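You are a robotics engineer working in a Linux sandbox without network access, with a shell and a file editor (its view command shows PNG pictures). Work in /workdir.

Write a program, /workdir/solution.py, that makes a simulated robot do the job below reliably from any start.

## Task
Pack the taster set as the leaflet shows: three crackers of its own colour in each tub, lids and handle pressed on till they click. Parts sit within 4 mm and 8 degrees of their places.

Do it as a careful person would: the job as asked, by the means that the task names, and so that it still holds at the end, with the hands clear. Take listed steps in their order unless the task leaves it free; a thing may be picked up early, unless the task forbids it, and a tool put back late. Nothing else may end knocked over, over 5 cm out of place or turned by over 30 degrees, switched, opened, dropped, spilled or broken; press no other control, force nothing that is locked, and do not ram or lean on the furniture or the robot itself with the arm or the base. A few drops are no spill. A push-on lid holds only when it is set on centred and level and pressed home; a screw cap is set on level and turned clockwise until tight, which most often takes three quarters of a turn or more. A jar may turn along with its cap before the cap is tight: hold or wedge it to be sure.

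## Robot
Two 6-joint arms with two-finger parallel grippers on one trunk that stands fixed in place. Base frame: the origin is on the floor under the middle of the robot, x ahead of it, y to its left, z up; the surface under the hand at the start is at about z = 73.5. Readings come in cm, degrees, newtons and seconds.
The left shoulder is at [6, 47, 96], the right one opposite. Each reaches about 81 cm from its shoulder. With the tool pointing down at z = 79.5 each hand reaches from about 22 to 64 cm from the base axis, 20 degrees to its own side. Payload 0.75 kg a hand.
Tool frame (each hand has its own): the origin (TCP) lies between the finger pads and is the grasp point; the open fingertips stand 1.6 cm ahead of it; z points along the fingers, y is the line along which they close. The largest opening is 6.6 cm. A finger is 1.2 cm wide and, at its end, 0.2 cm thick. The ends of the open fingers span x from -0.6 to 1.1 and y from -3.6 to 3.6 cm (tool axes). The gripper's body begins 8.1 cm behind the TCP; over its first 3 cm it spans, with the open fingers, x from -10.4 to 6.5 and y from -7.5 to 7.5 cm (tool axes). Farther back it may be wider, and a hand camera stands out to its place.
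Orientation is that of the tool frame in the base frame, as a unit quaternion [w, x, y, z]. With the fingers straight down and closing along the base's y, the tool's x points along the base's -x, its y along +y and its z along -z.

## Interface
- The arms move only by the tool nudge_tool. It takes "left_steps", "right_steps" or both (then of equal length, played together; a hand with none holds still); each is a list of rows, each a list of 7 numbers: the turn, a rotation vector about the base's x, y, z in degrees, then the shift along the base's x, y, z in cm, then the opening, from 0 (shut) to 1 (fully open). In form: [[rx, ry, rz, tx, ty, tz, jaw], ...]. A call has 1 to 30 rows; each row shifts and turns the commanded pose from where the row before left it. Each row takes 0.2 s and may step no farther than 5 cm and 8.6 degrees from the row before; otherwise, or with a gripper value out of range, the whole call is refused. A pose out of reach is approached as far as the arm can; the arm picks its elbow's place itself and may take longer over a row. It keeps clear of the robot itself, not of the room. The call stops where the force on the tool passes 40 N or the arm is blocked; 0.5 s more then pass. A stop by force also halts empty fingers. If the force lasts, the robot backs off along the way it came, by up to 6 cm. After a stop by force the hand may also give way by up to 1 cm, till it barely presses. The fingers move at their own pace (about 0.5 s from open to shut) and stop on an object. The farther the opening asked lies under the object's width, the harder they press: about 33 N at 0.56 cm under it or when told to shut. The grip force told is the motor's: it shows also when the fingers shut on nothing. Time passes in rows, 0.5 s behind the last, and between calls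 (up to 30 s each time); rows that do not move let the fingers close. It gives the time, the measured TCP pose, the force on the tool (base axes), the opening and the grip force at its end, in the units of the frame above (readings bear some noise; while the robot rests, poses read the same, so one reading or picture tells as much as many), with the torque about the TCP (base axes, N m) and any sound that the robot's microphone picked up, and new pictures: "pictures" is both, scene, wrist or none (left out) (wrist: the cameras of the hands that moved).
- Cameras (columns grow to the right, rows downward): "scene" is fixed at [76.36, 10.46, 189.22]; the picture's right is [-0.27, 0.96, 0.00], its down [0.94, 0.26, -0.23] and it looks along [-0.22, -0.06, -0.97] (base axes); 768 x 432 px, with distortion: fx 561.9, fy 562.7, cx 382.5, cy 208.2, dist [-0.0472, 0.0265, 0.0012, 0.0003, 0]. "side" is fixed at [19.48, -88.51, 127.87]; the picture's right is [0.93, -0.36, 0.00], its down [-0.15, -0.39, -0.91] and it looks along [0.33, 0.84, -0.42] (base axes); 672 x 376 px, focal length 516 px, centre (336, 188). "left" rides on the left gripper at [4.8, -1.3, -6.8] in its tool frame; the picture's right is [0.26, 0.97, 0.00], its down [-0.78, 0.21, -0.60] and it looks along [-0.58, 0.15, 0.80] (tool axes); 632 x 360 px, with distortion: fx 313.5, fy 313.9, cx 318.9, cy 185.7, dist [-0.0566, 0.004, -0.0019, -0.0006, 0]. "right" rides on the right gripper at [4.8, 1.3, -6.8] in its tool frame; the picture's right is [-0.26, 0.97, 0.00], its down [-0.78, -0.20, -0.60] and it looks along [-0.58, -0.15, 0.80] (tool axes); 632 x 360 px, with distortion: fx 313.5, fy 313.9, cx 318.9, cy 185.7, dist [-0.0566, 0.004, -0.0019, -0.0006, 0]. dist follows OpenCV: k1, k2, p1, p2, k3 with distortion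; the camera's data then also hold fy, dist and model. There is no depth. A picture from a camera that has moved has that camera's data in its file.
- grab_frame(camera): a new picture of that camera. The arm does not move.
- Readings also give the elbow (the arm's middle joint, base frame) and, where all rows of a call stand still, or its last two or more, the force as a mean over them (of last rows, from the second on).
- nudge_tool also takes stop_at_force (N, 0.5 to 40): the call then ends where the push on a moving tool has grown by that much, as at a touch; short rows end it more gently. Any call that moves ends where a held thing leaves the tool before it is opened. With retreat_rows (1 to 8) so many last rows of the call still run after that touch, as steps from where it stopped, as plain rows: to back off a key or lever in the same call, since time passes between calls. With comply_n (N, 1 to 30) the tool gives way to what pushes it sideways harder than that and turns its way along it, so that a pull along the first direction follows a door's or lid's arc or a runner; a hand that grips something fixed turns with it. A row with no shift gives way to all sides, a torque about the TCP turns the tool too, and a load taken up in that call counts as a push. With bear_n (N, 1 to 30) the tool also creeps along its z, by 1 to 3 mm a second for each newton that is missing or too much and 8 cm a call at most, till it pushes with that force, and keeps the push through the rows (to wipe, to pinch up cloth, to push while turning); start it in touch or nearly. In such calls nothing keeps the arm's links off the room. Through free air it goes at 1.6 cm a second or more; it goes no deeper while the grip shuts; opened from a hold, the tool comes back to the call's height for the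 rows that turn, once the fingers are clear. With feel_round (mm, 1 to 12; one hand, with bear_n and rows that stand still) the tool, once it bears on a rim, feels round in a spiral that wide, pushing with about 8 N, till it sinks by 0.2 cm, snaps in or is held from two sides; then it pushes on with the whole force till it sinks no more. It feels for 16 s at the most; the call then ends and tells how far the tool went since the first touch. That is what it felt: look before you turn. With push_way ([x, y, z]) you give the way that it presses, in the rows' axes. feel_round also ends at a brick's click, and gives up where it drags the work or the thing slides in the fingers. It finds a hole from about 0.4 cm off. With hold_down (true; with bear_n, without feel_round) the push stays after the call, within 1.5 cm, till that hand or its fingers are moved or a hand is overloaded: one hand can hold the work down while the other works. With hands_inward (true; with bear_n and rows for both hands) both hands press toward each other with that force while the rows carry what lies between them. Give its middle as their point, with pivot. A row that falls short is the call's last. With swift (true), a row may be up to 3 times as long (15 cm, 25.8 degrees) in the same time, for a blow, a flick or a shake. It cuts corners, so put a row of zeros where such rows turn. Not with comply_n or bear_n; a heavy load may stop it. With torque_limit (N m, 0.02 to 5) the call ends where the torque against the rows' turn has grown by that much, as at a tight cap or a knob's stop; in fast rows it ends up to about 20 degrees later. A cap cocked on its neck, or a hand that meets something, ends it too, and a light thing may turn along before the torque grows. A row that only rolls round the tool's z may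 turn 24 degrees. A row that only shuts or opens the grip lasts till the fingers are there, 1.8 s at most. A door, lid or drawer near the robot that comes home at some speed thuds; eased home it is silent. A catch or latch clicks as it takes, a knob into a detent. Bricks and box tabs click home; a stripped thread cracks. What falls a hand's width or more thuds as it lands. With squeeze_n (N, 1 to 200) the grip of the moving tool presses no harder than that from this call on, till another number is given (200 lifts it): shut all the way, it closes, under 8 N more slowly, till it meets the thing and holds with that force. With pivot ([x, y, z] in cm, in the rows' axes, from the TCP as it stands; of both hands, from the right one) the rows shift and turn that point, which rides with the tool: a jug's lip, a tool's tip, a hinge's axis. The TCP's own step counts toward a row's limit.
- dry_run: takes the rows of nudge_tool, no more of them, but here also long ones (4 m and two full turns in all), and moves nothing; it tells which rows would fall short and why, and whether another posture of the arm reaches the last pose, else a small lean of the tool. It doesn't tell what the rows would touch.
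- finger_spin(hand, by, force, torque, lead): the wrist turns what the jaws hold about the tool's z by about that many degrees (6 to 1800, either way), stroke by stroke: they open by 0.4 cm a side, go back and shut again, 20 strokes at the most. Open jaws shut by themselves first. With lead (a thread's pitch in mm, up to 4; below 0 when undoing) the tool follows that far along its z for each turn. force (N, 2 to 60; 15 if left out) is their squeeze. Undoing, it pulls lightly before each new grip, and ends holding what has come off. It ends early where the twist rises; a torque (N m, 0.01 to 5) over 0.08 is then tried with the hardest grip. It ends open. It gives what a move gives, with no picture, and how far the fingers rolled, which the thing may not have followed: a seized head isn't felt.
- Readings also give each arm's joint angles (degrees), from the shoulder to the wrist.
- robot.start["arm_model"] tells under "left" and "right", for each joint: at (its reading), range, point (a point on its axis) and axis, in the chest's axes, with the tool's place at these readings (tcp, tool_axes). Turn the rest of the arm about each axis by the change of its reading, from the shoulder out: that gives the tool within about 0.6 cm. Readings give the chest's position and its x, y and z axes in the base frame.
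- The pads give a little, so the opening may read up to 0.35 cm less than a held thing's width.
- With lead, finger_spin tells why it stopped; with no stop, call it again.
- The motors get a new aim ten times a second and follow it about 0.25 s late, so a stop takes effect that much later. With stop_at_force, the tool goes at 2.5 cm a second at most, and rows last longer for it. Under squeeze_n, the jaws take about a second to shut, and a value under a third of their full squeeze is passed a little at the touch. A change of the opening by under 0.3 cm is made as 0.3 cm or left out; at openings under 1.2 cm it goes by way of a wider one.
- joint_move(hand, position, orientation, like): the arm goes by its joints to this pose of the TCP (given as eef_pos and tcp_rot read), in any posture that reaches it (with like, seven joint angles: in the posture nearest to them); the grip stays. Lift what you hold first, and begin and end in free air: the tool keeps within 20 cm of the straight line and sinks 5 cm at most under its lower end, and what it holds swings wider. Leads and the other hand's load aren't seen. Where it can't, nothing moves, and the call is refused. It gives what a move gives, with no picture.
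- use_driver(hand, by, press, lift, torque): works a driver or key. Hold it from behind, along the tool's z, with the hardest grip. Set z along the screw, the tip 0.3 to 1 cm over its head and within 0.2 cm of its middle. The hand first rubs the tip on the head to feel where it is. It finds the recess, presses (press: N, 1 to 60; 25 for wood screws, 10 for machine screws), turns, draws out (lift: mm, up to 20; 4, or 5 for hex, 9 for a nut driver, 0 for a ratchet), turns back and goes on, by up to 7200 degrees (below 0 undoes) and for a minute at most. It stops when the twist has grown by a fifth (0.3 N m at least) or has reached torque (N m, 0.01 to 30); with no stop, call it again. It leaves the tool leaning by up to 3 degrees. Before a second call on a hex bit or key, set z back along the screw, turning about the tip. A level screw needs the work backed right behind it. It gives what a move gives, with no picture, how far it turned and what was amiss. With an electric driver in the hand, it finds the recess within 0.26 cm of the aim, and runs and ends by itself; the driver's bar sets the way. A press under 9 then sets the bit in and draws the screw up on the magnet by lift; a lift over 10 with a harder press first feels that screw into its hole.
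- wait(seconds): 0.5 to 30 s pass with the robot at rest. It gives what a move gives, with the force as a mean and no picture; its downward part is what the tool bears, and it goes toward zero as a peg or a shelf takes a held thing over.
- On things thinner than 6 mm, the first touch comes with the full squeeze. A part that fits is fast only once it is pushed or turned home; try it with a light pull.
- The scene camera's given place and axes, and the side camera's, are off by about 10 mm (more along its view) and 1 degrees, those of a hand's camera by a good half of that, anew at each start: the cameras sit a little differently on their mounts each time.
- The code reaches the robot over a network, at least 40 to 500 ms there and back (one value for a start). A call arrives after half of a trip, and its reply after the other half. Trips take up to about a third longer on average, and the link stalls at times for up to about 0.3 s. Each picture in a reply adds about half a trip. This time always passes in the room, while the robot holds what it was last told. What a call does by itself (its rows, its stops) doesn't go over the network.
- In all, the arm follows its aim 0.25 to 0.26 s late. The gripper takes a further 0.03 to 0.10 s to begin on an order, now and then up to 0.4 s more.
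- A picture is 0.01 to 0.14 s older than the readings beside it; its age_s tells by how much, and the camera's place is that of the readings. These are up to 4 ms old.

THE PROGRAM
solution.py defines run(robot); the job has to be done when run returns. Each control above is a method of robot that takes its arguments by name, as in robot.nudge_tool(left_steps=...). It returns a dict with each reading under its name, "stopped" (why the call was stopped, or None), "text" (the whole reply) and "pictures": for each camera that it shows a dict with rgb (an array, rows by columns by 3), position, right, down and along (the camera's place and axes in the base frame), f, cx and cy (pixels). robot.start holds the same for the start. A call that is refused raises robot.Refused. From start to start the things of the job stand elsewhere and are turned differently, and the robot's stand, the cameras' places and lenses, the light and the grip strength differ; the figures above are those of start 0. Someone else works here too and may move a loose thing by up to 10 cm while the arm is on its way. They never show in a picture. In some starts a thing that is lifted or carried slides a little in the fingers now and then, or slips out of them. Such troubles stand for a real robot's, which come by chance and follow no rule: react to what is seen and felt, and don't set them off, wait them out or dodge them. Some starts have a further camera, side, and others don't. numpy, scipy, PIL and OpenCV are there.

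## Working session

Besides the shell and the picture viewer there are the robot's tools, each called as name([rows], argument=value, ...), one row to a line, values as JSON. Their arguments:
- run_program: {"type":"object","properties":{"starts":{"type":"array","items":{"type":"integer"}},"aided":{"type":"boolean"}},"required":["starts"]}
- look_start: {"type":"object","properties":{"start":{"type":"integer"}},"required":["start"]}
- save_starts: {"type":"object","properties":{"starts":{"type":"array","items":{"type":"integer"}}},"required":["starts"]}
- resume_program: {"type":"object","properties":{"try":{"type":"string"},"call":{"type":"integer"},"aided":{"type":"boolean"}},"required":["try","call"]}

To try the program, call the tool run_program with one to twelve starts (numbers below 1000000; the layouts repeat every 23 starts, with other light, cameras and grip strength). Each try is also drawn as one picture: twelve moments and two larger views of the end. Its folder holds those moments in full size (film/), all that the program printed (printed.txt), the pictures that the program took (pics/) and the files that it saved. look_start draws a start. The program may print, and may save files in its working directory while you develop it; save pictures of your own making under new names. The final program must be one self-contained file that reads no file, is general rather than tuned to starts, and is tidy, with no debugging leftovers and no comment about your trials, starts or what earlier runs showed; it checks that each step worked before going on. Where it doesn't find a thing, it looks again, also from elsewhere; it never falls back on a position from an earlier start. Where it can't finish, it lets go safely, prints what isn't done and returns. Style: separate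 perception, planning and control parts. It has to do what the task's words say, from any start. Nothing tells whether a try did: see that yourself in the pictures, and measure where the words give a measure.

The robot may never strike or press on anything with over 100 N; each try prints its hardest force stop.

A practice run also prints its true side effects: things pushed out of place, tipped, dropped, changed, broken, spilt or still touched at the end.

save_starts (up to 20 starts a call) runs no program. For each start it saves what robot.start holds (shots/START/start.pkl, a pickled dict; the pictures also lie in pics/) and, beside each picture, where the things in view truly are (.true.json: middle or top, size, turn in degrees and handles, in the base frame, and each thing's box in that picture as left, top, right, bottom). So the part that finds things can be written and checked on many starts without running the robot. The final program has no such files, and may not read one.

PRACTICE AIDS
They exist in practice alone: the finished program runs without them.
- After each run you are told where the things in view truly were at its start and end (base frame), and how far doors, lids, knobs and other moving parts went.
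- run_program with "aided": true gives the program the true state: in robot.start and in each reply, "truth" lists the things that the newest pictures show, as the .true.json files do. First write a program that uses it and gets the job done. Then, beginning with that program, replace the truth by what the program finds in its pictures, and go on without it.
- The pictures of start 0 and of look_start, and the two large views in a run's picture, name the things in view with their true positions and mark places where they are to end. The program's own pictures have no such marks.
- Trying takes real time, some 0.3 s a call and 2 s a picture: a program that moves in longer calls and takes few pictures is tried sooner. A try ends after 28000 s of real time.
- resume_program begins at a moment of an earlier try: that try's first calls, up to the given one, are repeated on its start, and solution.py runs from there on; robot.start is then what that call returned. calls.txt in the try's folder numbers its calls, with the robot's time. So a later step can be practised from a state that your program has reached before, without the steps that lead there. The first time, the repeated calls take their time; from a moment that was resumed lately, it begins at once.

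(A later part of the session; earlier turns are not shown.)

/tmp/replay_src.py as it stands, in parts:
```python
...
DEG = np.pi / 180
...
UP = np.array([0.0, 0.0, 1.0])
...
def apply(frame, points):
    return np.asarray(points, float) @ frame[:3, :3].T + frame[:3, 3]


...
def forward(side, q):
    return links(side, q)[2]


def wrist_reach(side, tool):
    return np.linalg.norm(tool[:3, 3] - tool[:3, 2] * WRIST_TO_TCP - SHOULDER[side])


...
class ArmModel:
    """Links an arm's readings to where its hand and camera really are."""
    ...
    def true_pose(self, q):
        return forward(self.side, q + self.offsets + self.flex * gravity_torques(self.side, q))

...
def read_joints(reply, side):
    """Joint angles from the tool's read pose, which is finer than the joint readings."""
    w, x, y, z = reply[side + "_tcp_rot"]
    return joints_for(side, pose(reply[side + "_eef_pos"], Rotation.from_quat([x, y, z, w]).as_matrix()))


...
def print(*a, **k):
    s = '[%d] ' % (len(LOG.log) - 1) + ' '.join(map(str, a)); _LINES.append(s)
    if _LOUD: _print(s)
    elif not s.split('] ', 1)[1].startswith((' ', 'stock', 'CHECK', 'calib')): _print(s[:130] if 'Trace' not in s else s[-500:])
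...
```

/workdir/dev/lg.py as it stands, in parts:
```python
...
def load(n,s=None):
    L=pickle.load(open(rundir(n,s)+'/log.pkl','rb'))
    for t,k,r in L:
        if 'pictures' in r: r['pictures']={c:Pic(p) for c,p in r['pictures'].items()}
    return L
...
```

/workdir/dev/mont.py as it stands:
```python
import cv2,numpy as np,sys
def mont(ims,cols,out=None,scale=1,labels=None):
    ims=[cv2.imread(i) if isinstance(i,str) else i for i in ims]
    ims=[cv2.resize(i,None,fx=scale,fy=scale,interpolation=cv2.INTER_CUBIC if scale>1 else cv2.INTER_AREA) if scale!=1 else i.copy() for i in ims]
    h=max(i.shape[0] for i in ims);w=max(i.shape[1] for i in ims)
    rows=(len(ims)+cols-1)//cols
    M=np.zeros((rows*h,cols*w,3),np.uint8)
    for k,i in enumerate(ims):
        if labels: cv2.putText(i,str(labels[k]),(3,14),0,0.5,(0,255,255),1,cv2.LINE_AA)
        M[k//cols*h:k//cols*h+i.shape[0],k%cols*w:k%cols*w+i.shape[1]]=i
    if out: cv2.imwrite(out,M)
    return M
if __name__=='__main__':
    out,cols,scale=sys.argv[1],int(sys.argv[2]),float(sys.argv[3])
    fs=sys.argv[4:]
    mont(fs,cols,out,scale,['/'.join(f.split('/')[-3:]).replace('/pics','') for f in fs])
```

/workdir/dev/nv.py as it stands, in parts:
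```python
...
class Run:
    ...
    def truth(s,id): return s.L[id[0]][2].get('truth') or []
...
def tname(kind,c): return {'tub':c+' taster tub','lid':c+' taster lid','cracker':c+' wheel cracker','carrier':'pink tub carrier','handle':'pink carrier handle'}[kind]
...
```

View /workdir/v/a.png

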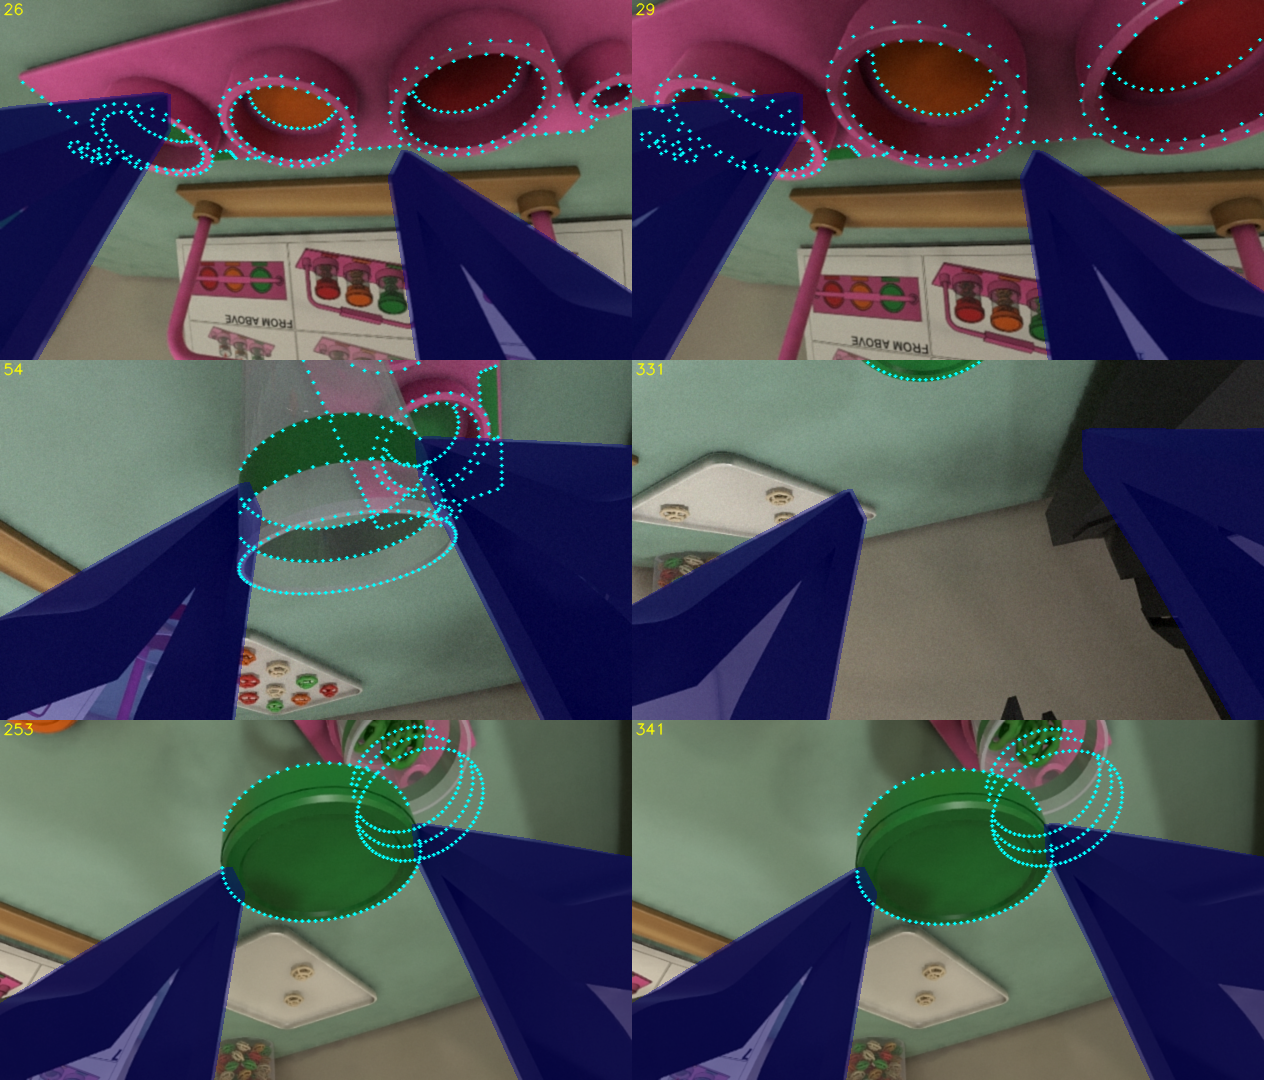

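```bash
cd /workdir; grep -v "press\|cracker\|held" runs/026_start4867/dbg.txt | cut -c1-200 | head -75; for d in runs/026_*; do echo $d; grep calibrated $d/dbg.txt | tail -2 | cut -c1-230; done
```

```text
[4]   carrier [ 1.14  0.35 -0.15 -0.23  0.72 -0.51] (397 0.99) Terr [-0.06 -0.05 -0.15] tilt 0
[5]   carrier [ 0.01 -0.03 -0.11 -0.11  0.18 -0.19] (383 0.99) Terr [ 0.37 -0.02 -0.11] tilt 0
[6]   carrier [ 0.04  0.02 -0.11  0.   -0.2   0.13] (398 0.99) Terr [ 0.5   0.19 -0.11] tilt 0
[7]   carrier [-0.04 -0.06  0.04 -0.07  0.03  0.03] (338 0.99) Terr [0.34 0.13 0.04] tilt 0
[8]   carrier [-0.03 -0.02  0.02 -0.07  0.11 -0.2 ] (366 0.97) Terr [0.33 0.15 0.02] tilt 0
[8] calibrated left [-0.   -0.02 -0.14  0.7   0.1  -0.12] [ 0.   -0.    0.    0.07  0.07 -0.  ] res [0.7 0.9 0.5 1.3 0.6]
[14]   carrier [ 0.23 -2.42 -1.31 -4.66  0.2  -0.62] (399 0.98) Terr [ 0.57 -2.25 -1.31] tilt 0
[15]   carrier [ 0.04  0.18  0.17 -0.38 -0.29 -0.16] (409 0.99) Terr [0.76 0.77 0.17] tilt 0
[16]   carrier [-0.01 -0.04 -0.13 -0.46 -0.18 -0.12] (379 0.98) Terr [ 1.07  0.93 -0.13] tilt 0
[17]   carrier [ 0.01 -0.03  0.05 -0.49 -0.53 -0.3 ] (413 0.98) Terr [1.08 0.92 0.05] tilt 0
[18]   carrier [ 0.02 -0.02  0.1  -0.45 -0.34 -0.31] (340 0.99) Terr [1.09 0.94 0.1 ] tilt 0
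[18] calibrated right [-0.29  0.08 -0.74  3.24 -2.55 -2.05] [ 0.   -0.01 -0.03  0.13  0.    0.  ] res [0.7 1.  0.7 1.4 0.6 1.5 1.7 1.3 1.7 1.4]
[24] CHECKPOINT green tub
[24]   plan right cost 5.3 lean 30 az 9>-15
[24]   plan right cost 5.3 lean 30 az 9>-15
[25]   carrier [-0.1  -0.05  0.05 -0.04 -0.44 -0.38] (220 0.84) Terr [0.96 0.91 0.05] tilt 0
[29]   carrier [ 0.01  0.04  0.01 -0.05 -0.23  0.24] (89 0.45) Terr [0.97 0.94 0.01] tilt 0
[34]   grip 5.73 22.8 at [ 0.04  0.15  0.02  0.11 -0.15  0.09]
[37]   let go pink carrier [30.73  5.68 73.18] F [-4.3, -10.7, 7.7] w 5.73
[39]   carrier [-0.09 -0.15 -0.32 -0.46 -0.53 -0.06] (420 0.97) Terr [ 0.88  0.71 -0.32] tilt 0
[40]   carrier [ 0.03 -0.04 -0.33 -0.31 -0.69  0.1 ] (424 0.95) Terr [ 0.9   0.67 -0.33] tilt 0
[41]   carrier [ 0.1   0.02 -0.21 -0.57 -0.92 -0.08] (390 0.99) Terr [ 0.91  0.6  -0.21] tilt 0
[42]   carrier [-0.08  0.06 -0.22 -0.39 -0.08 -0.22] (385 0.97) Terr [ 0.75  0.59 -0.22] tilt 0
[42] calibrated right [-0.28 -0.56 -0.79  3.25 -2.34 -2.05] [0.   0.03 0.04 0.51 0.32 0.  ] res [0.7 0.9 0.6 1.3 0.6 2.5 2.9 2.3 2.6 2.  3.1 4.1 4.3]
[44]   carrier [ 0.05 -0.02 -0.04 -0.05  0.07  0.14] (419 0.95) Terr [ 0.82  0.49 -0.04] tilt 0
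[45]   carrier [-0.    0.01 -0.07 -0.03  0.33  0.31] (315 0.96) Terr [ 0.78  0.49 -0.07] tilt 0
[46]   carrier [ 0.05  0.02 -0.    0.03 -0.27 -0.02] (400 0.98) Terr [ 0.83  0.51 -0.  ] tilt 0
[46] calibrated left [ 0.73 -0.14 -0.14  0.72  0.15  0.01] [0.   0.01 0.   0.12 0.12 0.  ] res [0.9 1.2 0.6 1.3 0.8 2.4 2.8 2.3 2.5 2.2 3.2 4.  4.5 0.4 1.6 1. ]
[46]   plan right cost 2.9 lean 36 az -0>0
[48]   find green tub [-0.45 -0.07  0.2 ] (172 0.96) Terr [1.13 0.97 0.51] tilt 0
[50]   find green tub [-0.05 -0.01 -0.01] (151 0.85) Terr [1.08 0.96 0.5 ] tilt 0
[53]   grip 4.73 9.8 at [-0.09  0.   -0.11 -0.15 -0.19  0.21]
[54]   carrier [-0.01 -0.   -0.13 -0.58 -0.78  0.21] (67 0.93) Terr [ 0.78  0.49 -0.13] tilt 0
[63]   let go green tub [30.88 12.69 74.05] F [-3.0, -7.4, 5.0] w 4.73
[65]   seated green tub [ 0.07 -0.12 -0.2  -0.55 -0.51  0.  ] True (118 0.97) Terr [ 0.69  0.51 -0.2 ] tilt 0
[65]   IN [('gtu', [0.1, 0.1, 4.3], 0)]
[65] CHECKPOINT orange tub
[65]   plan right cost 3.5 lean 32 az -0>12
[66]   find orange tub [-0.32 -0.11  0.13] (161 0.90) Terr [0.96 0.93 0.38] tilt 0
[68]   find orange tub [-0.   -0.03 -0.  ] (151 0.89) Terr [0.96 0.91 0.38] tilt 0
[71]   grip 4.7 10.4 at [-0.04 -0.18 -0.15  0.05 -0.05 -0.29]
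[72]   carrier [-0.05  0.08 -0.24  0.06 -0.79 -0.16] (67 0.93) Terr [ 0.73  0.57 -0.24] tilt 0
[78]   let go orange tub [30.63  5.69 74.17] F [-0.5, 0.6, 7.0] w 4.7
[80]   seated orange tub [-0.04  0.11 -0.12 -0.38 -0.55  0.  ] True (141 0.98) Terr [ 0.7   0.58 -0.12] tilt 0
[80]   IN [('otu', [-0.1, -0.0, 4.3], 0)]
[80] CHECKPOINT red tub
[80]   plan right cost 0.3 lean 12 az -0>0
[81]   find red tub [-0.25 -0.11  0.18] (167 0.97) Terr [0.98 0.86 0.34] tilt 0
[84]   find red tub [-0.02 -0.02  0.03] (165 0.96) Terr [0.96 0.84 0.37] tilt 0
[87]   grip 4.77 9.3 at [-0.07 -0.02  0.02  0.07 -0.35 -0.25]
[88]   carrier [ 0.04  0.06 -0.06 -0.05 -0.8  -0.23] (76 0.88) Terr [ 0.77  0.63 -0.06] tilt 0
[96]   let go red tub [30.65 -1.57 74.14] F [1.0, 1.9, 6.1] w 4.77
[98]   seated red tub [ 0.03  0.02 -0.06 -0.15 -0.72  0.  ] True (158 0.95) Terr [ 0.81  0.62 -0.06] tilt 0
[98]   IN [('rtu', [-0.0, 0.0, 4.3], 0)]
[98]   plan left cost 0.2 lean 0 az -48>0
[105]   grip 2.86 4.5 at [-0.38 -0.   -0.2   0.17  0.57 -0.16]
[106]   seated green tub [-0.01 -0.22  0.04 -0.17  0.09 -0.  ] True (147 1.00) Terr [0.65 0.54 0.04] tilt 0
[114]   seated green tub [ 0.02 -0.22  0.02 -0.19 -0.18 -0.  ] True (139 0.91) Terr [0.68 0.54 0.02] tilt 0
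[114]   IN [('gtu', [0.1, 0.1, 4.3], 0), ('gcr', [0.1, -0.0, 1.9], 0)]
[114]   plan left cost 0.0 lean 0 az -0>0
[121]   grip 2.84 4.2 at [-0.21  0.16 -0.27  0.17  0.26  0.18]
[122]   seated orange tub [-0.06 -0.02  0.03 -0.12  0.05 -0.  ] True (120 0.91) Terr [0.71 0.5  0.03] tilt 0
[131]   seated orange tub [-0.    0.01 -0.    0.   -0.31  0.  ] True (131 0.85) Terr [ 0.77  0.53 -0.  ] tilt 0
[131]   IN [('otu', [-0.1, -0.0, 4.3], 0), ('ocr', [0.2, -0.4, 1.9], 0)]
[131]   plan left cost 0.0 lean 4 az -0>0
[137]   grip 2.9 3.1 at [-0.01 -0.03  0.02 -0.03 -0.2  -0.02]
[138]   seated red tub [ 0.11 -0.1   0.03 -0.25 -0.1   0.  ] True (145 0.97) Terr [0.89 0.5  0.03] tilt 0
[147]   seated red tub [ 0.18 -0.07  0.02 -0.1  -0.31  0.  ] True (151 0.94) Terr [0.96 0.53 0.02] tilt 0
[147]   IN [('rtu', [-0.0, 0.0, 4.3], 0), ('rcr', [-0.3, 0.2, 1.9], 0)]
[147]   plan left cost 0.1 lean 4 az 12>0
[153]   grip 2.85 5.9 at [-0.24  0.09 -0.19  0.13  0.08 -0.3 ]
[154]   seated green tub [-0.04 -0.24  0.02 -0.25 -0.04 -0.  ] True (147 0.99) Terr [0.62 0.52 0.02] tilt 0
[163]   seated green tub [ 0.06 -0.27  0.01 -0.17 -0.33 -0.  ] True (155 0.95) Terr [0.72 0.49 0.01] tilt 0
[163]   IN [('gtu', [0.1, 0.1, 4.3], 0), ('gcr', [-0.2, -0.3, 2.2], 20), ('gcr', [0.9, 0.7, 3.9], 71)]
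[163]   plan left cost 1.1 lean 16 az 12>0
runs/026_start10832
[43] calibrated left [-1.23  0.25 -0.34  2.29  0.62  4.08] [ 0.   -0.01 -0.04  0.07  0.09  0.  ] res [0.9 0.7 1.1 1.4 1.1 1.5 0.6 1.  1.5 0.9 0.7 1.  1. ]
[47] calibrated right [-0.07 -0.29  0.54 -1.67  1.87 -0.26] [ 0.   -0.   -0.    0.02  0.22  0.  ] res [0.7 0.7 0.9 1.6 1.3 1.3 0.6 0.8 1.7 1.2 1.  1.  1.  1.6 2.  1.4]
runs/026_start11661
[8] calibrated left [-0.   -0.33  0.58  0.42 -0.07 -0.9 ] [ 0.   -0.02  0.01 -0.13  0.04  0.  ] res [0.4 0.8 0.7 0.3 0.4]
[18] calibrated right [ 0.42  0.07 -0.28 -0.05 -1.29  0.17] [ 0.   -0.   -0.01  0.11 -0.01 -0.  ] res [0.5 0.8 0.7 0.4 0.5 0.3 0.6 0.4 0.7 0.8]
runs/026_start2303
[41] calibrated left [-0.67 -0.12  0.26  1.65 -0.22 -2.41] [ 0.   -0.01 -0.01 -0.04 -0.06 -0.  ] res [1.2 0.7 1.1 0.7 1.1 1.3 0.4 1.4 1.2 0.9 0.5 0.9 1.1]
[45] calibrated right [-0.31 -0.29  0.62 -0.3   0.83 -0.84] [ 0.   -0.    0.02  0.16  0.07  0.  ] res [1.1 0.8 1.  1.  1.2 1.1 1.2 2.  1.7 1.  0.7 1.1 0.9 1.3 1.7 2.1]
runs/026_start3156
[38] calibrated right [-1.03 -0.73  0.56  3.48  1.01  1.5 ] [ 0.    0.02 -0.02  0.04 -0.03  0.  ] res [1.3 0.5 1.5 1.4 1.3 0.8 1.  0.7 0.3 0.5 1.4 0.5 1.4]
[42] calibrated left [-0.16 -0.82  0.57  0.84  1.62  0.09] [ 0.   -0.    0.06  0.28 -0.07  0.  ] res [1.3 0.6 1.4 1.4 1.8 0.8 1.1 0.6 0.3 0.6 1.4 0.5 1.5 0.8 1.  1.4]
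runs/026_start4014
[38] calibrated right [ 1.2   0.45 -0.32 -3.66  0.43  5.26] [ 0.   -0.02 -0.04 -0.07 -0.15 -0.  ] res [1.2 0.4 1.  1.5 0.5 0.6 0.9 1.2 1.2 1.  1.2 1.2 1.1]
[42] calibrated left [ 0.53 -0.19 -0.41 -1.07  1.22  2.38] [ 0.    0.01 -0.01  0.15  0.32  0.  ] res [1.2 0.9 0.9 1.4 1.1 0.6 0.9 1.1 1.3 1.2 1.4 1.4 1.1 1.3 1.  1.4]
runs/026_start4867
[42] calibrated right [-0.28 -0.56 -0.79  3.25 -2.34 -2.05] [0.   0.03 0.04 0.51 0.32 0.  ] res [0.7 0.9 0.6 1.3 0.6 2.5 2.9 2.3 2.6 2.  3.1 4.1 4.3]
[46] calibrated left [ 0.73 -0.14 -0.14  0.72  0.15  0.01] [0.   0.01 0.   0.12 0.12 0.  ] res [0.9 1.2 0.6 1.3 0.8 2.4 2.8 2.3 2.5 2.2 3.2 4.  4.5 0.4 1.6 1. ]
runs/026_start5706
[39] calibrated left [-0.92 -0.05  0.29  2.75 -0.88  0.52] [ 0.   -0.02  0.02 -0.13  0.14  0.  ] res [0.9 0.9 1.1 1.9 0.9 0.9 0.7 0.9 1.  1.8 1.1 1.3 1.5]
[43] calibrated right [-0.56 -0.61  0.8   1.27 -0.45  1.21] [ 0.    0.01 -0.01 -0.1  -0.17  0.  ] res [0.9 0.9 1.  1.9 1.  0.8 0.3 0.9 1.2 2.1 1.3 1.2 1.5 1.1 1.7 1.5]
runs/026_start6568
[39] calibrated left [-0.34  0.01  0.15  3.58  0.82 -0.98] [ 0.   -0.02  0.05  0.08 -0.05  0.  ] res [0.9 1.  1.9 1.4 0.9 1.  1.  1.2 0.5 0.7 1.8 1.8 4.1]
[43] calibrated right [ 0.77 -0.53 -0.    0.07 -2.25 -2.55] [0.   0.03 0.04 0.2  0.14 0.  ] res [0.9 1.  2.  1.4 1.  1.  1.2 1.8 0.6 0.8 1.6 2.  4.4 0.9 0.8 1.8]
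runs/026_start7422
[45] calibrated right [ 0.89  0.04 -0.07 -2.46 -0.2   0.8 ] [ 0.    0.01 -0.03 -0.06 -0.07 -0.  ] res [0.9 0.9 0.6 1.8 0.6 0.5 0.6 1.2 1.8 1.4 1.1 1.9 1.4]
[49] calibrated left [-0.49 -0.07 -0.14  1.72 -0.28  0.52] [ 0.   -0.01  0.04  0.18  0.27  0.  ] res [1.7 0.7 0.6 1.6 1.5 0.6 0.5 1.  1.9 1.8 1.6 2.  1.5 1.4 1.7 1.2]
runs/026_start8274
[39] calibrated left [ 0.72 -0.38  0.6  -1.17  0.38  5.31] [ 0.   -0.01 -0.05  0.1   0.15 -0.  ] res [1.2 1.3 1.3 2.4 1.4 1.6 1.8 1.5 2.2 0.9 1.6 1.4 1.2]
[43] calibrated right [ 1.72  0.18 -0.32 -4.29 -0.13  3.01] [ 0.   -0.01 -0.    0.06  0.2   0.  ] res [1.3 1.4 1.5 2.3 1.4 1.7 3.1 0.9 2.2 0.8 1.6 1.5 1.1 1.3 1.6 2.9]
runs/026_start9126
[39] calibrated left [ 0.69 -0.14  0.1  -0.49  1.56 -2.09] [ 0.    0.   -0.04 -0.09  0.08  0.  ] res [1.1 0.8 1.8 0.9 1.1 1.3 0.8 0.9 1.7 0.6 0.9 1.2 1.3]
[43] calibrated right [-0.28 -0.99  0.64  1.32  0.38  0.36] [ 0.    0.03  0.02  0.3  -0.01  0.  ] res [1.3 0.7 1.7 1.4 1.2 1.  1.2 1.5 2.1 0.8 0.9 1.2 1.6 0.5 1.  2.1]
runs/026_start9980
[45] calibrated left [ 0.28 -0.57  0.16 -1.05 -1.02  2.58] [0.   0.02 0.01 0.21 0.38 0.  ] res [0.8 0.8 1.3 0.4 0.6 0.5 0.6 0.6 0.6 0.6 1.4 0.9 1.3]
[49] calibrated right [ 1.04 -0.    0.2  -3.58 -1.23 -2.91] [ 0.   -0.01 -0.02 -0.12  0.11 -0.  ] res [0.9 0.9 1.1 0.5 1.  0.4 0.8 0.5 0.7 0.5 1.6 1.2 2.  1.8 2.3 1.1]
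```

```bash
cd /workdir; grep -h calibrated runs/025_start3/printed.txt runs/025_start5/printed.txt runs/025_start12/printed.txt runs/025_start14/printed.txt | cut -c1-110; cat > /tmp/t2.py <<'EOF'
import sys; sys.path.insert(0,'/workdir/dev')
from nv import *
R=Run('26_4867')
for i in list(range(246,258))+[341,342]:
    n,k,r=R.L[i]; q=read_joints(r,'right')/DEG
    print(i,n,len(k.get('right_steps',[])),q.round(1),r['right_joint angles'],r['right_eef_pos'],[p['age_s'] for p in r['pictures'].values()],r['clock'])
for i in (253,254):
  for t in R.truth((i,'right')):
    if 'green t' in t['name']: print(i,t['name'],t['centre'],t['tilt'],t['foot_top_z'])
EOF
python /tmp/t2.py; grep -n "green lid" -A3 runs/026_start4867/dbg.txt | cut -c1-150 | head -70
```

```text
[8] calibrated left [ 0.04 -0.55  0.51  1.53 -0.43 -2.09] [ 0.   -0.    0.02 -0.15 -0.14  0.  ] res [0.4 0.7 1
[18] calibrated right [-0.25  0.22  0.12 -0.29  0.88 -0.94] [ 0.   -0.02 -0.   -0.35  0.14 -0.  ] res [0.4 0.6
[39] calibrated left [-0.5  -0.51  0.65  1.56 -0.4  -2.21] [ 0.    0.   -0.03 -0.15 -0.01  0.  ] res [0.5 0.9 
[43] calibrated right [-0.24 -0.13  0.54 -0.33  0.95 -0.93] [ 0.   -0.01 -0.01 -0.15  0.04 -0.  ] res [0.8 0.6
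[8] calibrated left [ 0.02 -0.7   0.49  0.91  1.47 -0.05] [ 0.    0.01  0.05  0.17  0.04 -0.  ] res [1.9 1.6 1
[18] calibrated right [-1.12 -0.9   0.75  3.56  0.73  1.51] [ 0.   -0.    0.01 -0.15  0.08  0.  ] res [1.9 1.5
[41] calibrated right [-1.09 -0.88  0.56  3.54  0.85  1.62] [ 0.    0.03  0.   -0.27  0.23  0.  ] res [1.9 1.5
[45] calibrated left [-0.22 -1.12  0.57  0.95  1.53  0.22] [0.   0.04 0.07 0.36 0.24 0.  ] res [2.2 1.5 1.9 1.
[8] calibrated left [ 0.01  0.28 -0.45 -1.2   1.07  2.14] [ 0.   -0.02 -0.01 -0.07  0.07 -0.  ] res [1.8 1.1 1
[18] calibrated right [ 1.11  0.3  -0.41 -3.6   0.39  4.91] [ 0.   -0.   -0.02  0.11  0.07  0.  ] res [1.8 1.1
[40] calibrated right [ 1.12  0.37 -0.27 -3.61  0.39  4.95] [ 0.   -0.01 -0.05  0.   -0.07 -0.  ] res [1.8 1.1
[44] calibrated left [ 0.5  -0.15 -0.47 -1.14  1.17  2.19] [0.   0.02 0.01 0.14 0.43 0.  ] res [1.9 0.6 2.3 0.
[8] calibrated left [ 0.02 -0.21  0.02  0.74 -0.01 -0.16] [ 0.    0.01  0.   -0.09 -0.15  0.  ] res [0.9 0.7 0
[18] calibrated right [-0.38 -0.26 -0.51  3.36 -2.55 -2.21] [0.   0.01 0.   0.07 0.   0.  ] res [1.1 0.7 1.  1
[41] calibrated right [-0.36 -0.59 -0.78  3.34 -2.33 -2.22] [0.   0.02 0.07 0.41 0.29 0.  ] res [1.  0.7 0.9 1
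[45] calibrated left [ 0.68 -0.4   0.05  0.75  0.06 -0.02] [ 0.    0.02 -0.01  0.01 -0.01  0.  ] res [1.5 0.9 
246 nudge_tool 0 [ 26.4 -21.  118.3  -3.4  86.1   1.7] [26.4, -21.0, 0.0, 118.3, -3.4, 86.2, 1.7] [27.46, -37.68, 102.42] [] 590.3
247 nudge_tool 13 [ 27.2  26.7 111.1 -32.4  27.5  57.5] [27.3, 26.7, 0.0, 111.1, -32.4, 27.6, 57.5] [48.34, -30.75, 79.55] [0.031] 594.0
248 nudge_tool 5 [ 24.7  33.4 103.8 -30.9  27.1  54. ] [24.7, 33.3, 0.0, 103.8, -30.6, 27.2, 53.5] [51.72, -31.11, 77.4] [] 596.3
249 nudge_tool 1 [ 24.7  33.4 103.8 -30.9  27.2  54. ] [24.7, 33.3, 0.0, 103.8, -30.6, 27.2, 53.5] [51.73, -31.1, 77.4] [0.018] 597.5
250 nudge_tool 3 [ 24.7  36.  103.8 -34.   24.8  57.5] [24.7, 36.0, 0.0, 103.8, -33.8, 24.7, 57.2] [51.76, -31.11, 75.52] [] 599.4
251 nudge_tool 1 [ 24.8  36.1 103.8 -34.5  24.3  57.7] [24.8, 36.1, 0.0, 103.8, -34.4, 24.3, 57.5] [51.84, -30.95, 75.53] [] 601.2
252 nudge_tool 2 [ 24.8  36.1 103.8 -34.6  24.4  57.8] [24.8, 36.1, 0.0, 103.8, -34.4, 24.4, 57.5] [51.85, -30.95, 75.53] [] 602.8
253 nudge_tool 20 [64.  63.6 23.4 -2.2 84.4 -1.7] [64.0, 63.7, 0.0, 23.2, -2.2, 84.6, -1.7] [34.06, 8.8, 85.85] [0.021] 607.8
254 nudge_tool 1 [64.  63.6 23.5 -2.2 84.3 -1.7] [64.0, 63.7, 0.0, 23.3, -2.2, 84.5, -1.7] [34.07, 8.79, 85.83] [0.022] 609.4
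255 nudge_tool 17 [ 14.2  28.2 104.2  25.5  36.8 -62.3] [14.2, 28.2, 0.0, 104.2, 25.4, 36.8, -62.3] [49.41, -30.67, 80.66] [] 614.1
256 nudge_tool 2 [ 14.2  31.9 104.7  29.   33.3 -66.5] [14.2, 31.8, 0.0, 104.8, 28.9, 33.2, -66.3] [49.33, -30.58, 77.85] [] 615.6
257 nudge_tool 5 [ 14.2  34.6 104.8  31.   31.  -68.5] [14.2, 34.6, 0.0, 104.8, 30.9, 31.0, -68.5] [49.19, -30.61, 75.79] [] 617.6
341 nudge_tool 20 [63.9 64.6 22.3 -2.3 84.9 -2. ] [64.0, 64.3, 0.0, 22.7, -2.3, 84.7, -2.1] [34.17, 8.77, 85.41] [0.035] 808.5
342 nudge_tool 1 [63.9 64.1 23.4 -2.4 84.3 -2. ] [63.9, 64.3, 0.0, 23.0, -2.3, 84.6, -2.1] [34.17, 8.7, 85.29] [0.027] 810.2
253 green taster tub [30.1, 12.1, 77.8] 0 [74.2, 81.4]
253 green taster lid [33.5, 10.0, 86.6] 9 [85.4, 87.8]
254 green taster tub [30.1, 12.1, 77.8] 0 [74.2, 81.4]
254 green taster lid [33.1, 9.1, 85.1] 12 [83.7, 86.4]
13:[24] stock green tub ([72.5, -29.8], 1.9); orange tub ([67.8, -18.8], 1.6); red tub ([59.0, -20.8], 1.6); green cracker ([53.2, 39.5], 1.0); orange
14-[24] CHECKPOINT green tub
15-[24]   plan right cost 5.3 lean 30 az 9>-15
16-[24]   plan right cost 5.3 lean 30 az 9>-15
--
164:[245] CHECKPOINT green lid
165-[245]   plan right cost 2.4 lean 24 az -24>-0
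166:[247]   find green lid [-0.23 -0.1   0.35] (72 1.00) Terr [1.16 0.76 0.43] tilt 0
167:[249]   find green lid [-0.04 -0.01 -0.03] (66 0.94) Terr [1.12 0.75 0.4 ] tilt 0
168-[252]   grip 5.7 13.1 at [ 0.04 -0.15  0.04  0.19 -0.27 -0.4 ]
169-[253]   held [-0.01 -0.   -0.04  0.33 -0.59 -0.16] (59 1.00) Terr [ 0.13 -0.29 -0.94] tilt 9
170-[253]   seated green tub [ 0.22 -0.29  0.   -0.26  0.16 -0.  ] False (14 0.16) Terr [0.88 0.47 0.  ] tilt 0
171:[253] Packing the green lid: the green tub is not in its socket.
172-[254]   held [-0.03 -0.02  0.05 -0.32 -0.56  0.14] (53 0.90) Terr [0.58 0.63 0.69] tilt 12
173:[258]   let go green lid [ 51.01 -30.07  73.67] F [-9.1, -3.6, 14.7] w 5.72
174-[277]   carrier [-0.13  0.32 -0.12 -0.46 -0.12 -0.01] (152 0.97) Terr [ 0.77  0.52 -0.12] tilt 0
175:[277]   on tub green lid [-0.51  0.29 -0.06  0.28  0.38  0.  ] False (32 0.44) Terr [-19.55  43.84   7.06] tilt 0
176:[277]   on tub green lid [-0.55 -0.75 -0.15 -1.31  0.66  0.  ] False (35 0.49) Terr [-19.58  42.8    6.97] tilt 0
177-[277]   seated green tub [ 0.07 -0.09 -0.04  0.22 -0.28  0.  ] True (169 0.98) Terr [ 0.73  0.56 -0.04] tilt 0
178-[277]   on tub orange lid [-0.67 -0.15 -0.03 -0.05 -0.27  0.  ] False (8 0.11) Terr [-13.2    6.27   7.09] tilt 0
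179-[277]   on tub orange lid [-0.72  0.05 -0.05  0.66 -0.13  0.  ] False (20 0.28) Terr [-13.25   6.47   7.07] tilt 0
--
184:[277] stock green lid ([50.9, -30.2], 0.9); orange lid ([44.0, -0.2], 1.0); red lid ([45.9, -19.8], 1.3) stand (array([68.8,  3.2]), 92)
185-[277]   IN [('gtu', [0.1, 0.1, 4.3], 0), ('gcr', [-0.3, -0.2, 1.9], 0), ('gcr', [0.9, 0.7, 3.9], 80), ('gcr', [-0.7, -0.3, 4.1], 112)]
186-[277] CHECKPOINT orange lid
187-[277]   plan right cost 0.4 lean 16 az 0>-0
--
218:[331] CHECKPOINT green lid
219-[331]   plan right cost 2.6 lean 24 az 36>-0
220:[332]   find green lid [0.02 0.08 0.03] (72 1.00) Terr [1.12 0.68 0.4 ] tilt 0
221:[337]   find green lid [ 0.   -0.    0.01] (62 0.94) Terr [1.12 0.67 0.41] tilt 0
222-[340]   grip 5.7 12.8 at [ 0.07 -0.08  0.05 -0.    0.   -0.34]
223-[341]   held [-0.17 -0.01  0.05  0.67 -0.49 -0.3 ] (58 0.98) Terr [ 0.12 -0.36 -1.3 ] tilt 9
224-[341]   seated green tub [ 0.25 -0.45 -0.   -0.06  0.05  0.  ] False (12 0.14) Terr [ 0.92  0.2  -0.  ] tilt 0
225:[341] Packing the green lid: the green tub is not in its socket.
226-[342]   held [-0.02 -0.02  0.05 -0.29 -0.49  0.12] (52 0.88) Terr [0.65 0.59 0.64] tilt 12
227:[346]   let go green lid [ 51.01 -30.15  73.78] F [-9.9, -3.5, 13.6] w 5.71
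228-[365]   carrier [-0.13  0.28 -0.15 -0.51 -0.18 -0.14] (155 0.99) Terr [ 0.77  0.48 -0.15] tilt 0
229:[365]   on tub green lid [-0.5   0.28 -0.06  0.08  0.44  0.  ] False (32 0.44) Terr [-19.53  43.89   7.06] tilt 0
230:[365]   on tub green lid [-0.38 -0.89 -0.13 -0.67 -0.71  0.  ] False (39 0.54) Terr [-19.4   42.71   6.99] tilt 0
231-[365]   seated green tub [ 0.07 -0.1  -0.04  0.14 -0.3   0.  ] True (171 0.99) Terr [ 0.75  0.5  -0.04] tilt 0
232:[365] stock green lid ([51.0, -30.2], 1.2) stand (array([68.8,  3.2]), 92)
233-[365]   IN [('gtu', [0.1, 0.1, 4.3], 0), ('gcr', [-0.3, -0.2, 1.9], 0), ('gcr', [0.9, 0.7, 3.9], 80), ('gcr', [-0.7, -0.3, 4.1], 112)]
234:[365] CHECKPOINT green lid
235-[365]   plan right cost 2.5 lean 24 az 36>-0
236:[366]   find green lid [0.01 0.02 0.08] (71 0.99) Terr [1.19 0.73 0.44] tilt 0
237:[370]   find green lid [-0.01  0.   -0.  ] (61 0.95) Terr [1.18 0.73 0.44] tilt 0
238-[373]   grip 5.7 12.4 at [-0.01  0.11 -0.03  0.02  0.11 -0.04]
239-[374]   held [-0.15 -0.03  0.09  0.4  -1.06 -0.17] (54 0.93) Terr [0.65 0.58 0.64] tilt 11
240-[374]   seated green tub [ 0.08  0.02 -0.1  -0.35 -0.82  0.  ] True (89 1.00) Terr [ 0.76  0.63 -0.1 ] tilt 0
--
244:[379]   let go green lid [30.86 12.78 80.54] F [-5.0, -11.9, -1.0] w 5.63
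245:[381]   on tub green lid [-0.12 -0.14  0.06  0.96 -0.13  0.01] True (45 1.00) Terr [ 0.45  0.42 -0.11] tilt 0
246-[388]      press [-0.02 -0.03  0.18] [0.2, 0.0, 18.1] 
247-[388]      press [-0.01 -0.04  0.14] [1.0, -1.3, 21.7] 
248-[388]      press [-0.05  0.03  0.05] [-5.2, 6.3, 23.8] snap
--
270:[432]   on tub green lid [-0.04 -0.04  0.06 -0.11 -0.32 -0.  ] True (53 0.78) Terr [0.48 0.55 0.08] tilt 0
271-[432]   on tub orange lid [-0.14  0.13  0.01 -0.48 -0.26 -0.  ] True (39 0.54) Terr [0.55 0.48 0.03] tilt 0
272-[432]   on tub red lid [-0.21  0.04 -0.02 -0.73 -0.06 -0.  ] True (33 0.61) Terr [0.75 0.46 0.  ] tilt 0
273-[432]   handle True [-0.09  0.09 -0.04 -0.   -0.    0.3 ] (230 0.64) T?
```

```bash
cd /workdir; cat > /tmp/t3.py <<'EOF'
import sys; sys.path.insert(0,'/workdir/dev')
from nv import *
import os
rows=[]
for d in sorted(glob.glob('/workdir/runs/026_*')):
    run='26_'+d.split('start')[1]; R=Run(run); E=[]
    for i,t,k in R.N:
        if t!='held' or k['found'] is None: continue
        id=k['id']; c=R.cal[id]; m=ArmModel(id[1]); m.offsets,m.flex,m.mount=c['offsets'],c['flex'],c['mount']; r=R.L[id[0]][2]; q=read_joints(r,id[1])
        F=m.true_pose(q)@k['found']; h={'tub':7.17,'lid':1.15,'cracker':1.65}[k['part'][0]]; p=apply(F,UP*h/2)
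        ts=[t for t in R.truth(id) if t['name']==tname(*k['part'])]
        if not ts: continue
        t=min(ts,key=lambda t:np.linalg.norm(p-t['centre'])); n=len(R.L[id[0]][1].get(id[1]+'_steps',[]))
        E.append((id,k['part'],p-t['centre'],n,wrist_reach(id[1],forward(id[1],q)),r['pictures'][id[1]]['age_s'],r[id[1]+'_force'],r['clock']-R.L[id[0]-1][2]['clock']))
    if not E: continue
    med=np.median([e[2] for e in E],0)
    for e in E:
        err=np.linalg.norm(e[2]-med); rows.append((err,e[3],e[4]))
        if err>0.5 or e[4]>59.5: print(run,e[0],e[1],(e[2]-med).round(2),'rows',e[3],'reach %.1f'%e[4],'age',e[5],e[6],'dt %.1f'%e[7])
rows=np.array(rows); print(len(rows),np.percentile(rows[:,0],[50,90,99]))
EOF
python /tmp/t3.py; python - <<'EOF'
import sys; sys.path.insert(0,'/workdir/dev')
from lg import *
L=load(26,4867)
print(np.array(L[253][1]['right_steps']).round(2)[-8:]); print(L[253][2]['text'][:600])
EOF
```

```text
26_4867 (253, 'right') ('lid', 'green') [-0.55 -0.71 -1.53] rows 20 reach 60.2 age 0.021 [1.7, 5.0, 0.8] dt 5.0
26_4867 (254, 'right') ('lid', 'green') [-0.11  0.2  -0.1 ] rows 1 reach 60.2 age 0.022 [4.8, 10.3, 1.7] dt 1.6
26_4867 (341, 'right') ('lid', 'green') [-0.57 -0.78 -1.79] rows 20 reach 60.3 age 0.035 [5.3, 11.3, -0.4] dt 5.1
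26_4867 (342, 'right') ('lid', 'green') [-0.04  0.17 -0.05] rows 1 reach 60.2 age 0.027 [5.3, 12.1, 1.0] dt 1.7
26_4867 (374, 'right') ('lid', 'green') [-0.04  0.14 -0.05] rows 20 reach 60.2 age 0.012 [4.6, 7.8, 2.0] dt 5.6
26_5706 (259, 'right') ('lid', 'green') [ 0.1  -0.15  0.05] rows 22 reach 59.5 age 0.045 [-11.7, -19.6, -0.5] dt 5.6
26_7422 (259, 'right') ('lid', 'green') [ 0.   -0.11  0.04] rows 1 reach 60.6 age 0.047 [1.3, 2.6, -4.2] dt 0.9
373 [0.13 0.23 0.33]
[[-0.53  0.61  4.05 -1.31  2.36  0.66  0.  ]
 [-0.57  0.57  4.03 -1.44  2.32  0.66  0.  ]
 [-0.61  0.53  4.01 -1.57  2.28  0.66  0.  ]
 [-0.64  0.49  3.99 -1.7   2.23  0.66  0.  ]
 [-0.67  0.45  3.96 -1.83  2.17  0.66  0.  ]
 [-0.7   0.41  3.91 -1.96  2.1   0.66  0.  ]
 [-0.71  0.38  3.76 -2.09  2.02  0.66  0.  ]
 [ 0.    0.    0.    0.    0.    0.    0.  ]]
clock: 607.8
left_eef_pos: [27.39, 35.51, 102.67]
left_tcp_rot: [-0.003, 0.237, 0.972, -0.007]
left_force: [3.6, -2.7, 0.0]
left_wrist_torque: [-0.02, -0.1, 0.01]
left_gripper_width: 6.57
left_grasp_force: 0.1
left_joint angles: [27.5, -21.6, 0.0, 118.1, 0.9, 83.6, -0.1]
left_elbow: [1.1, 49.52, 126.09]
right_eef_pos: [34.06, 8.8, 85.85]
right_tcp_rot: [0.074, -0.541, 0.837, 0.022]
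right_force: [1.7, 5.0, 0.8]
right_wrist_torque: [-0.28, 0.04, -0.02]
right_gripper_width: 5.7
right_grasp_force: 12.6
right_joint angles: [64.0, 63.7, 0.0, 23.2, -2.2, 84.6, -1.7]
right_elbow: [18.9, -20.49, 103.99
```

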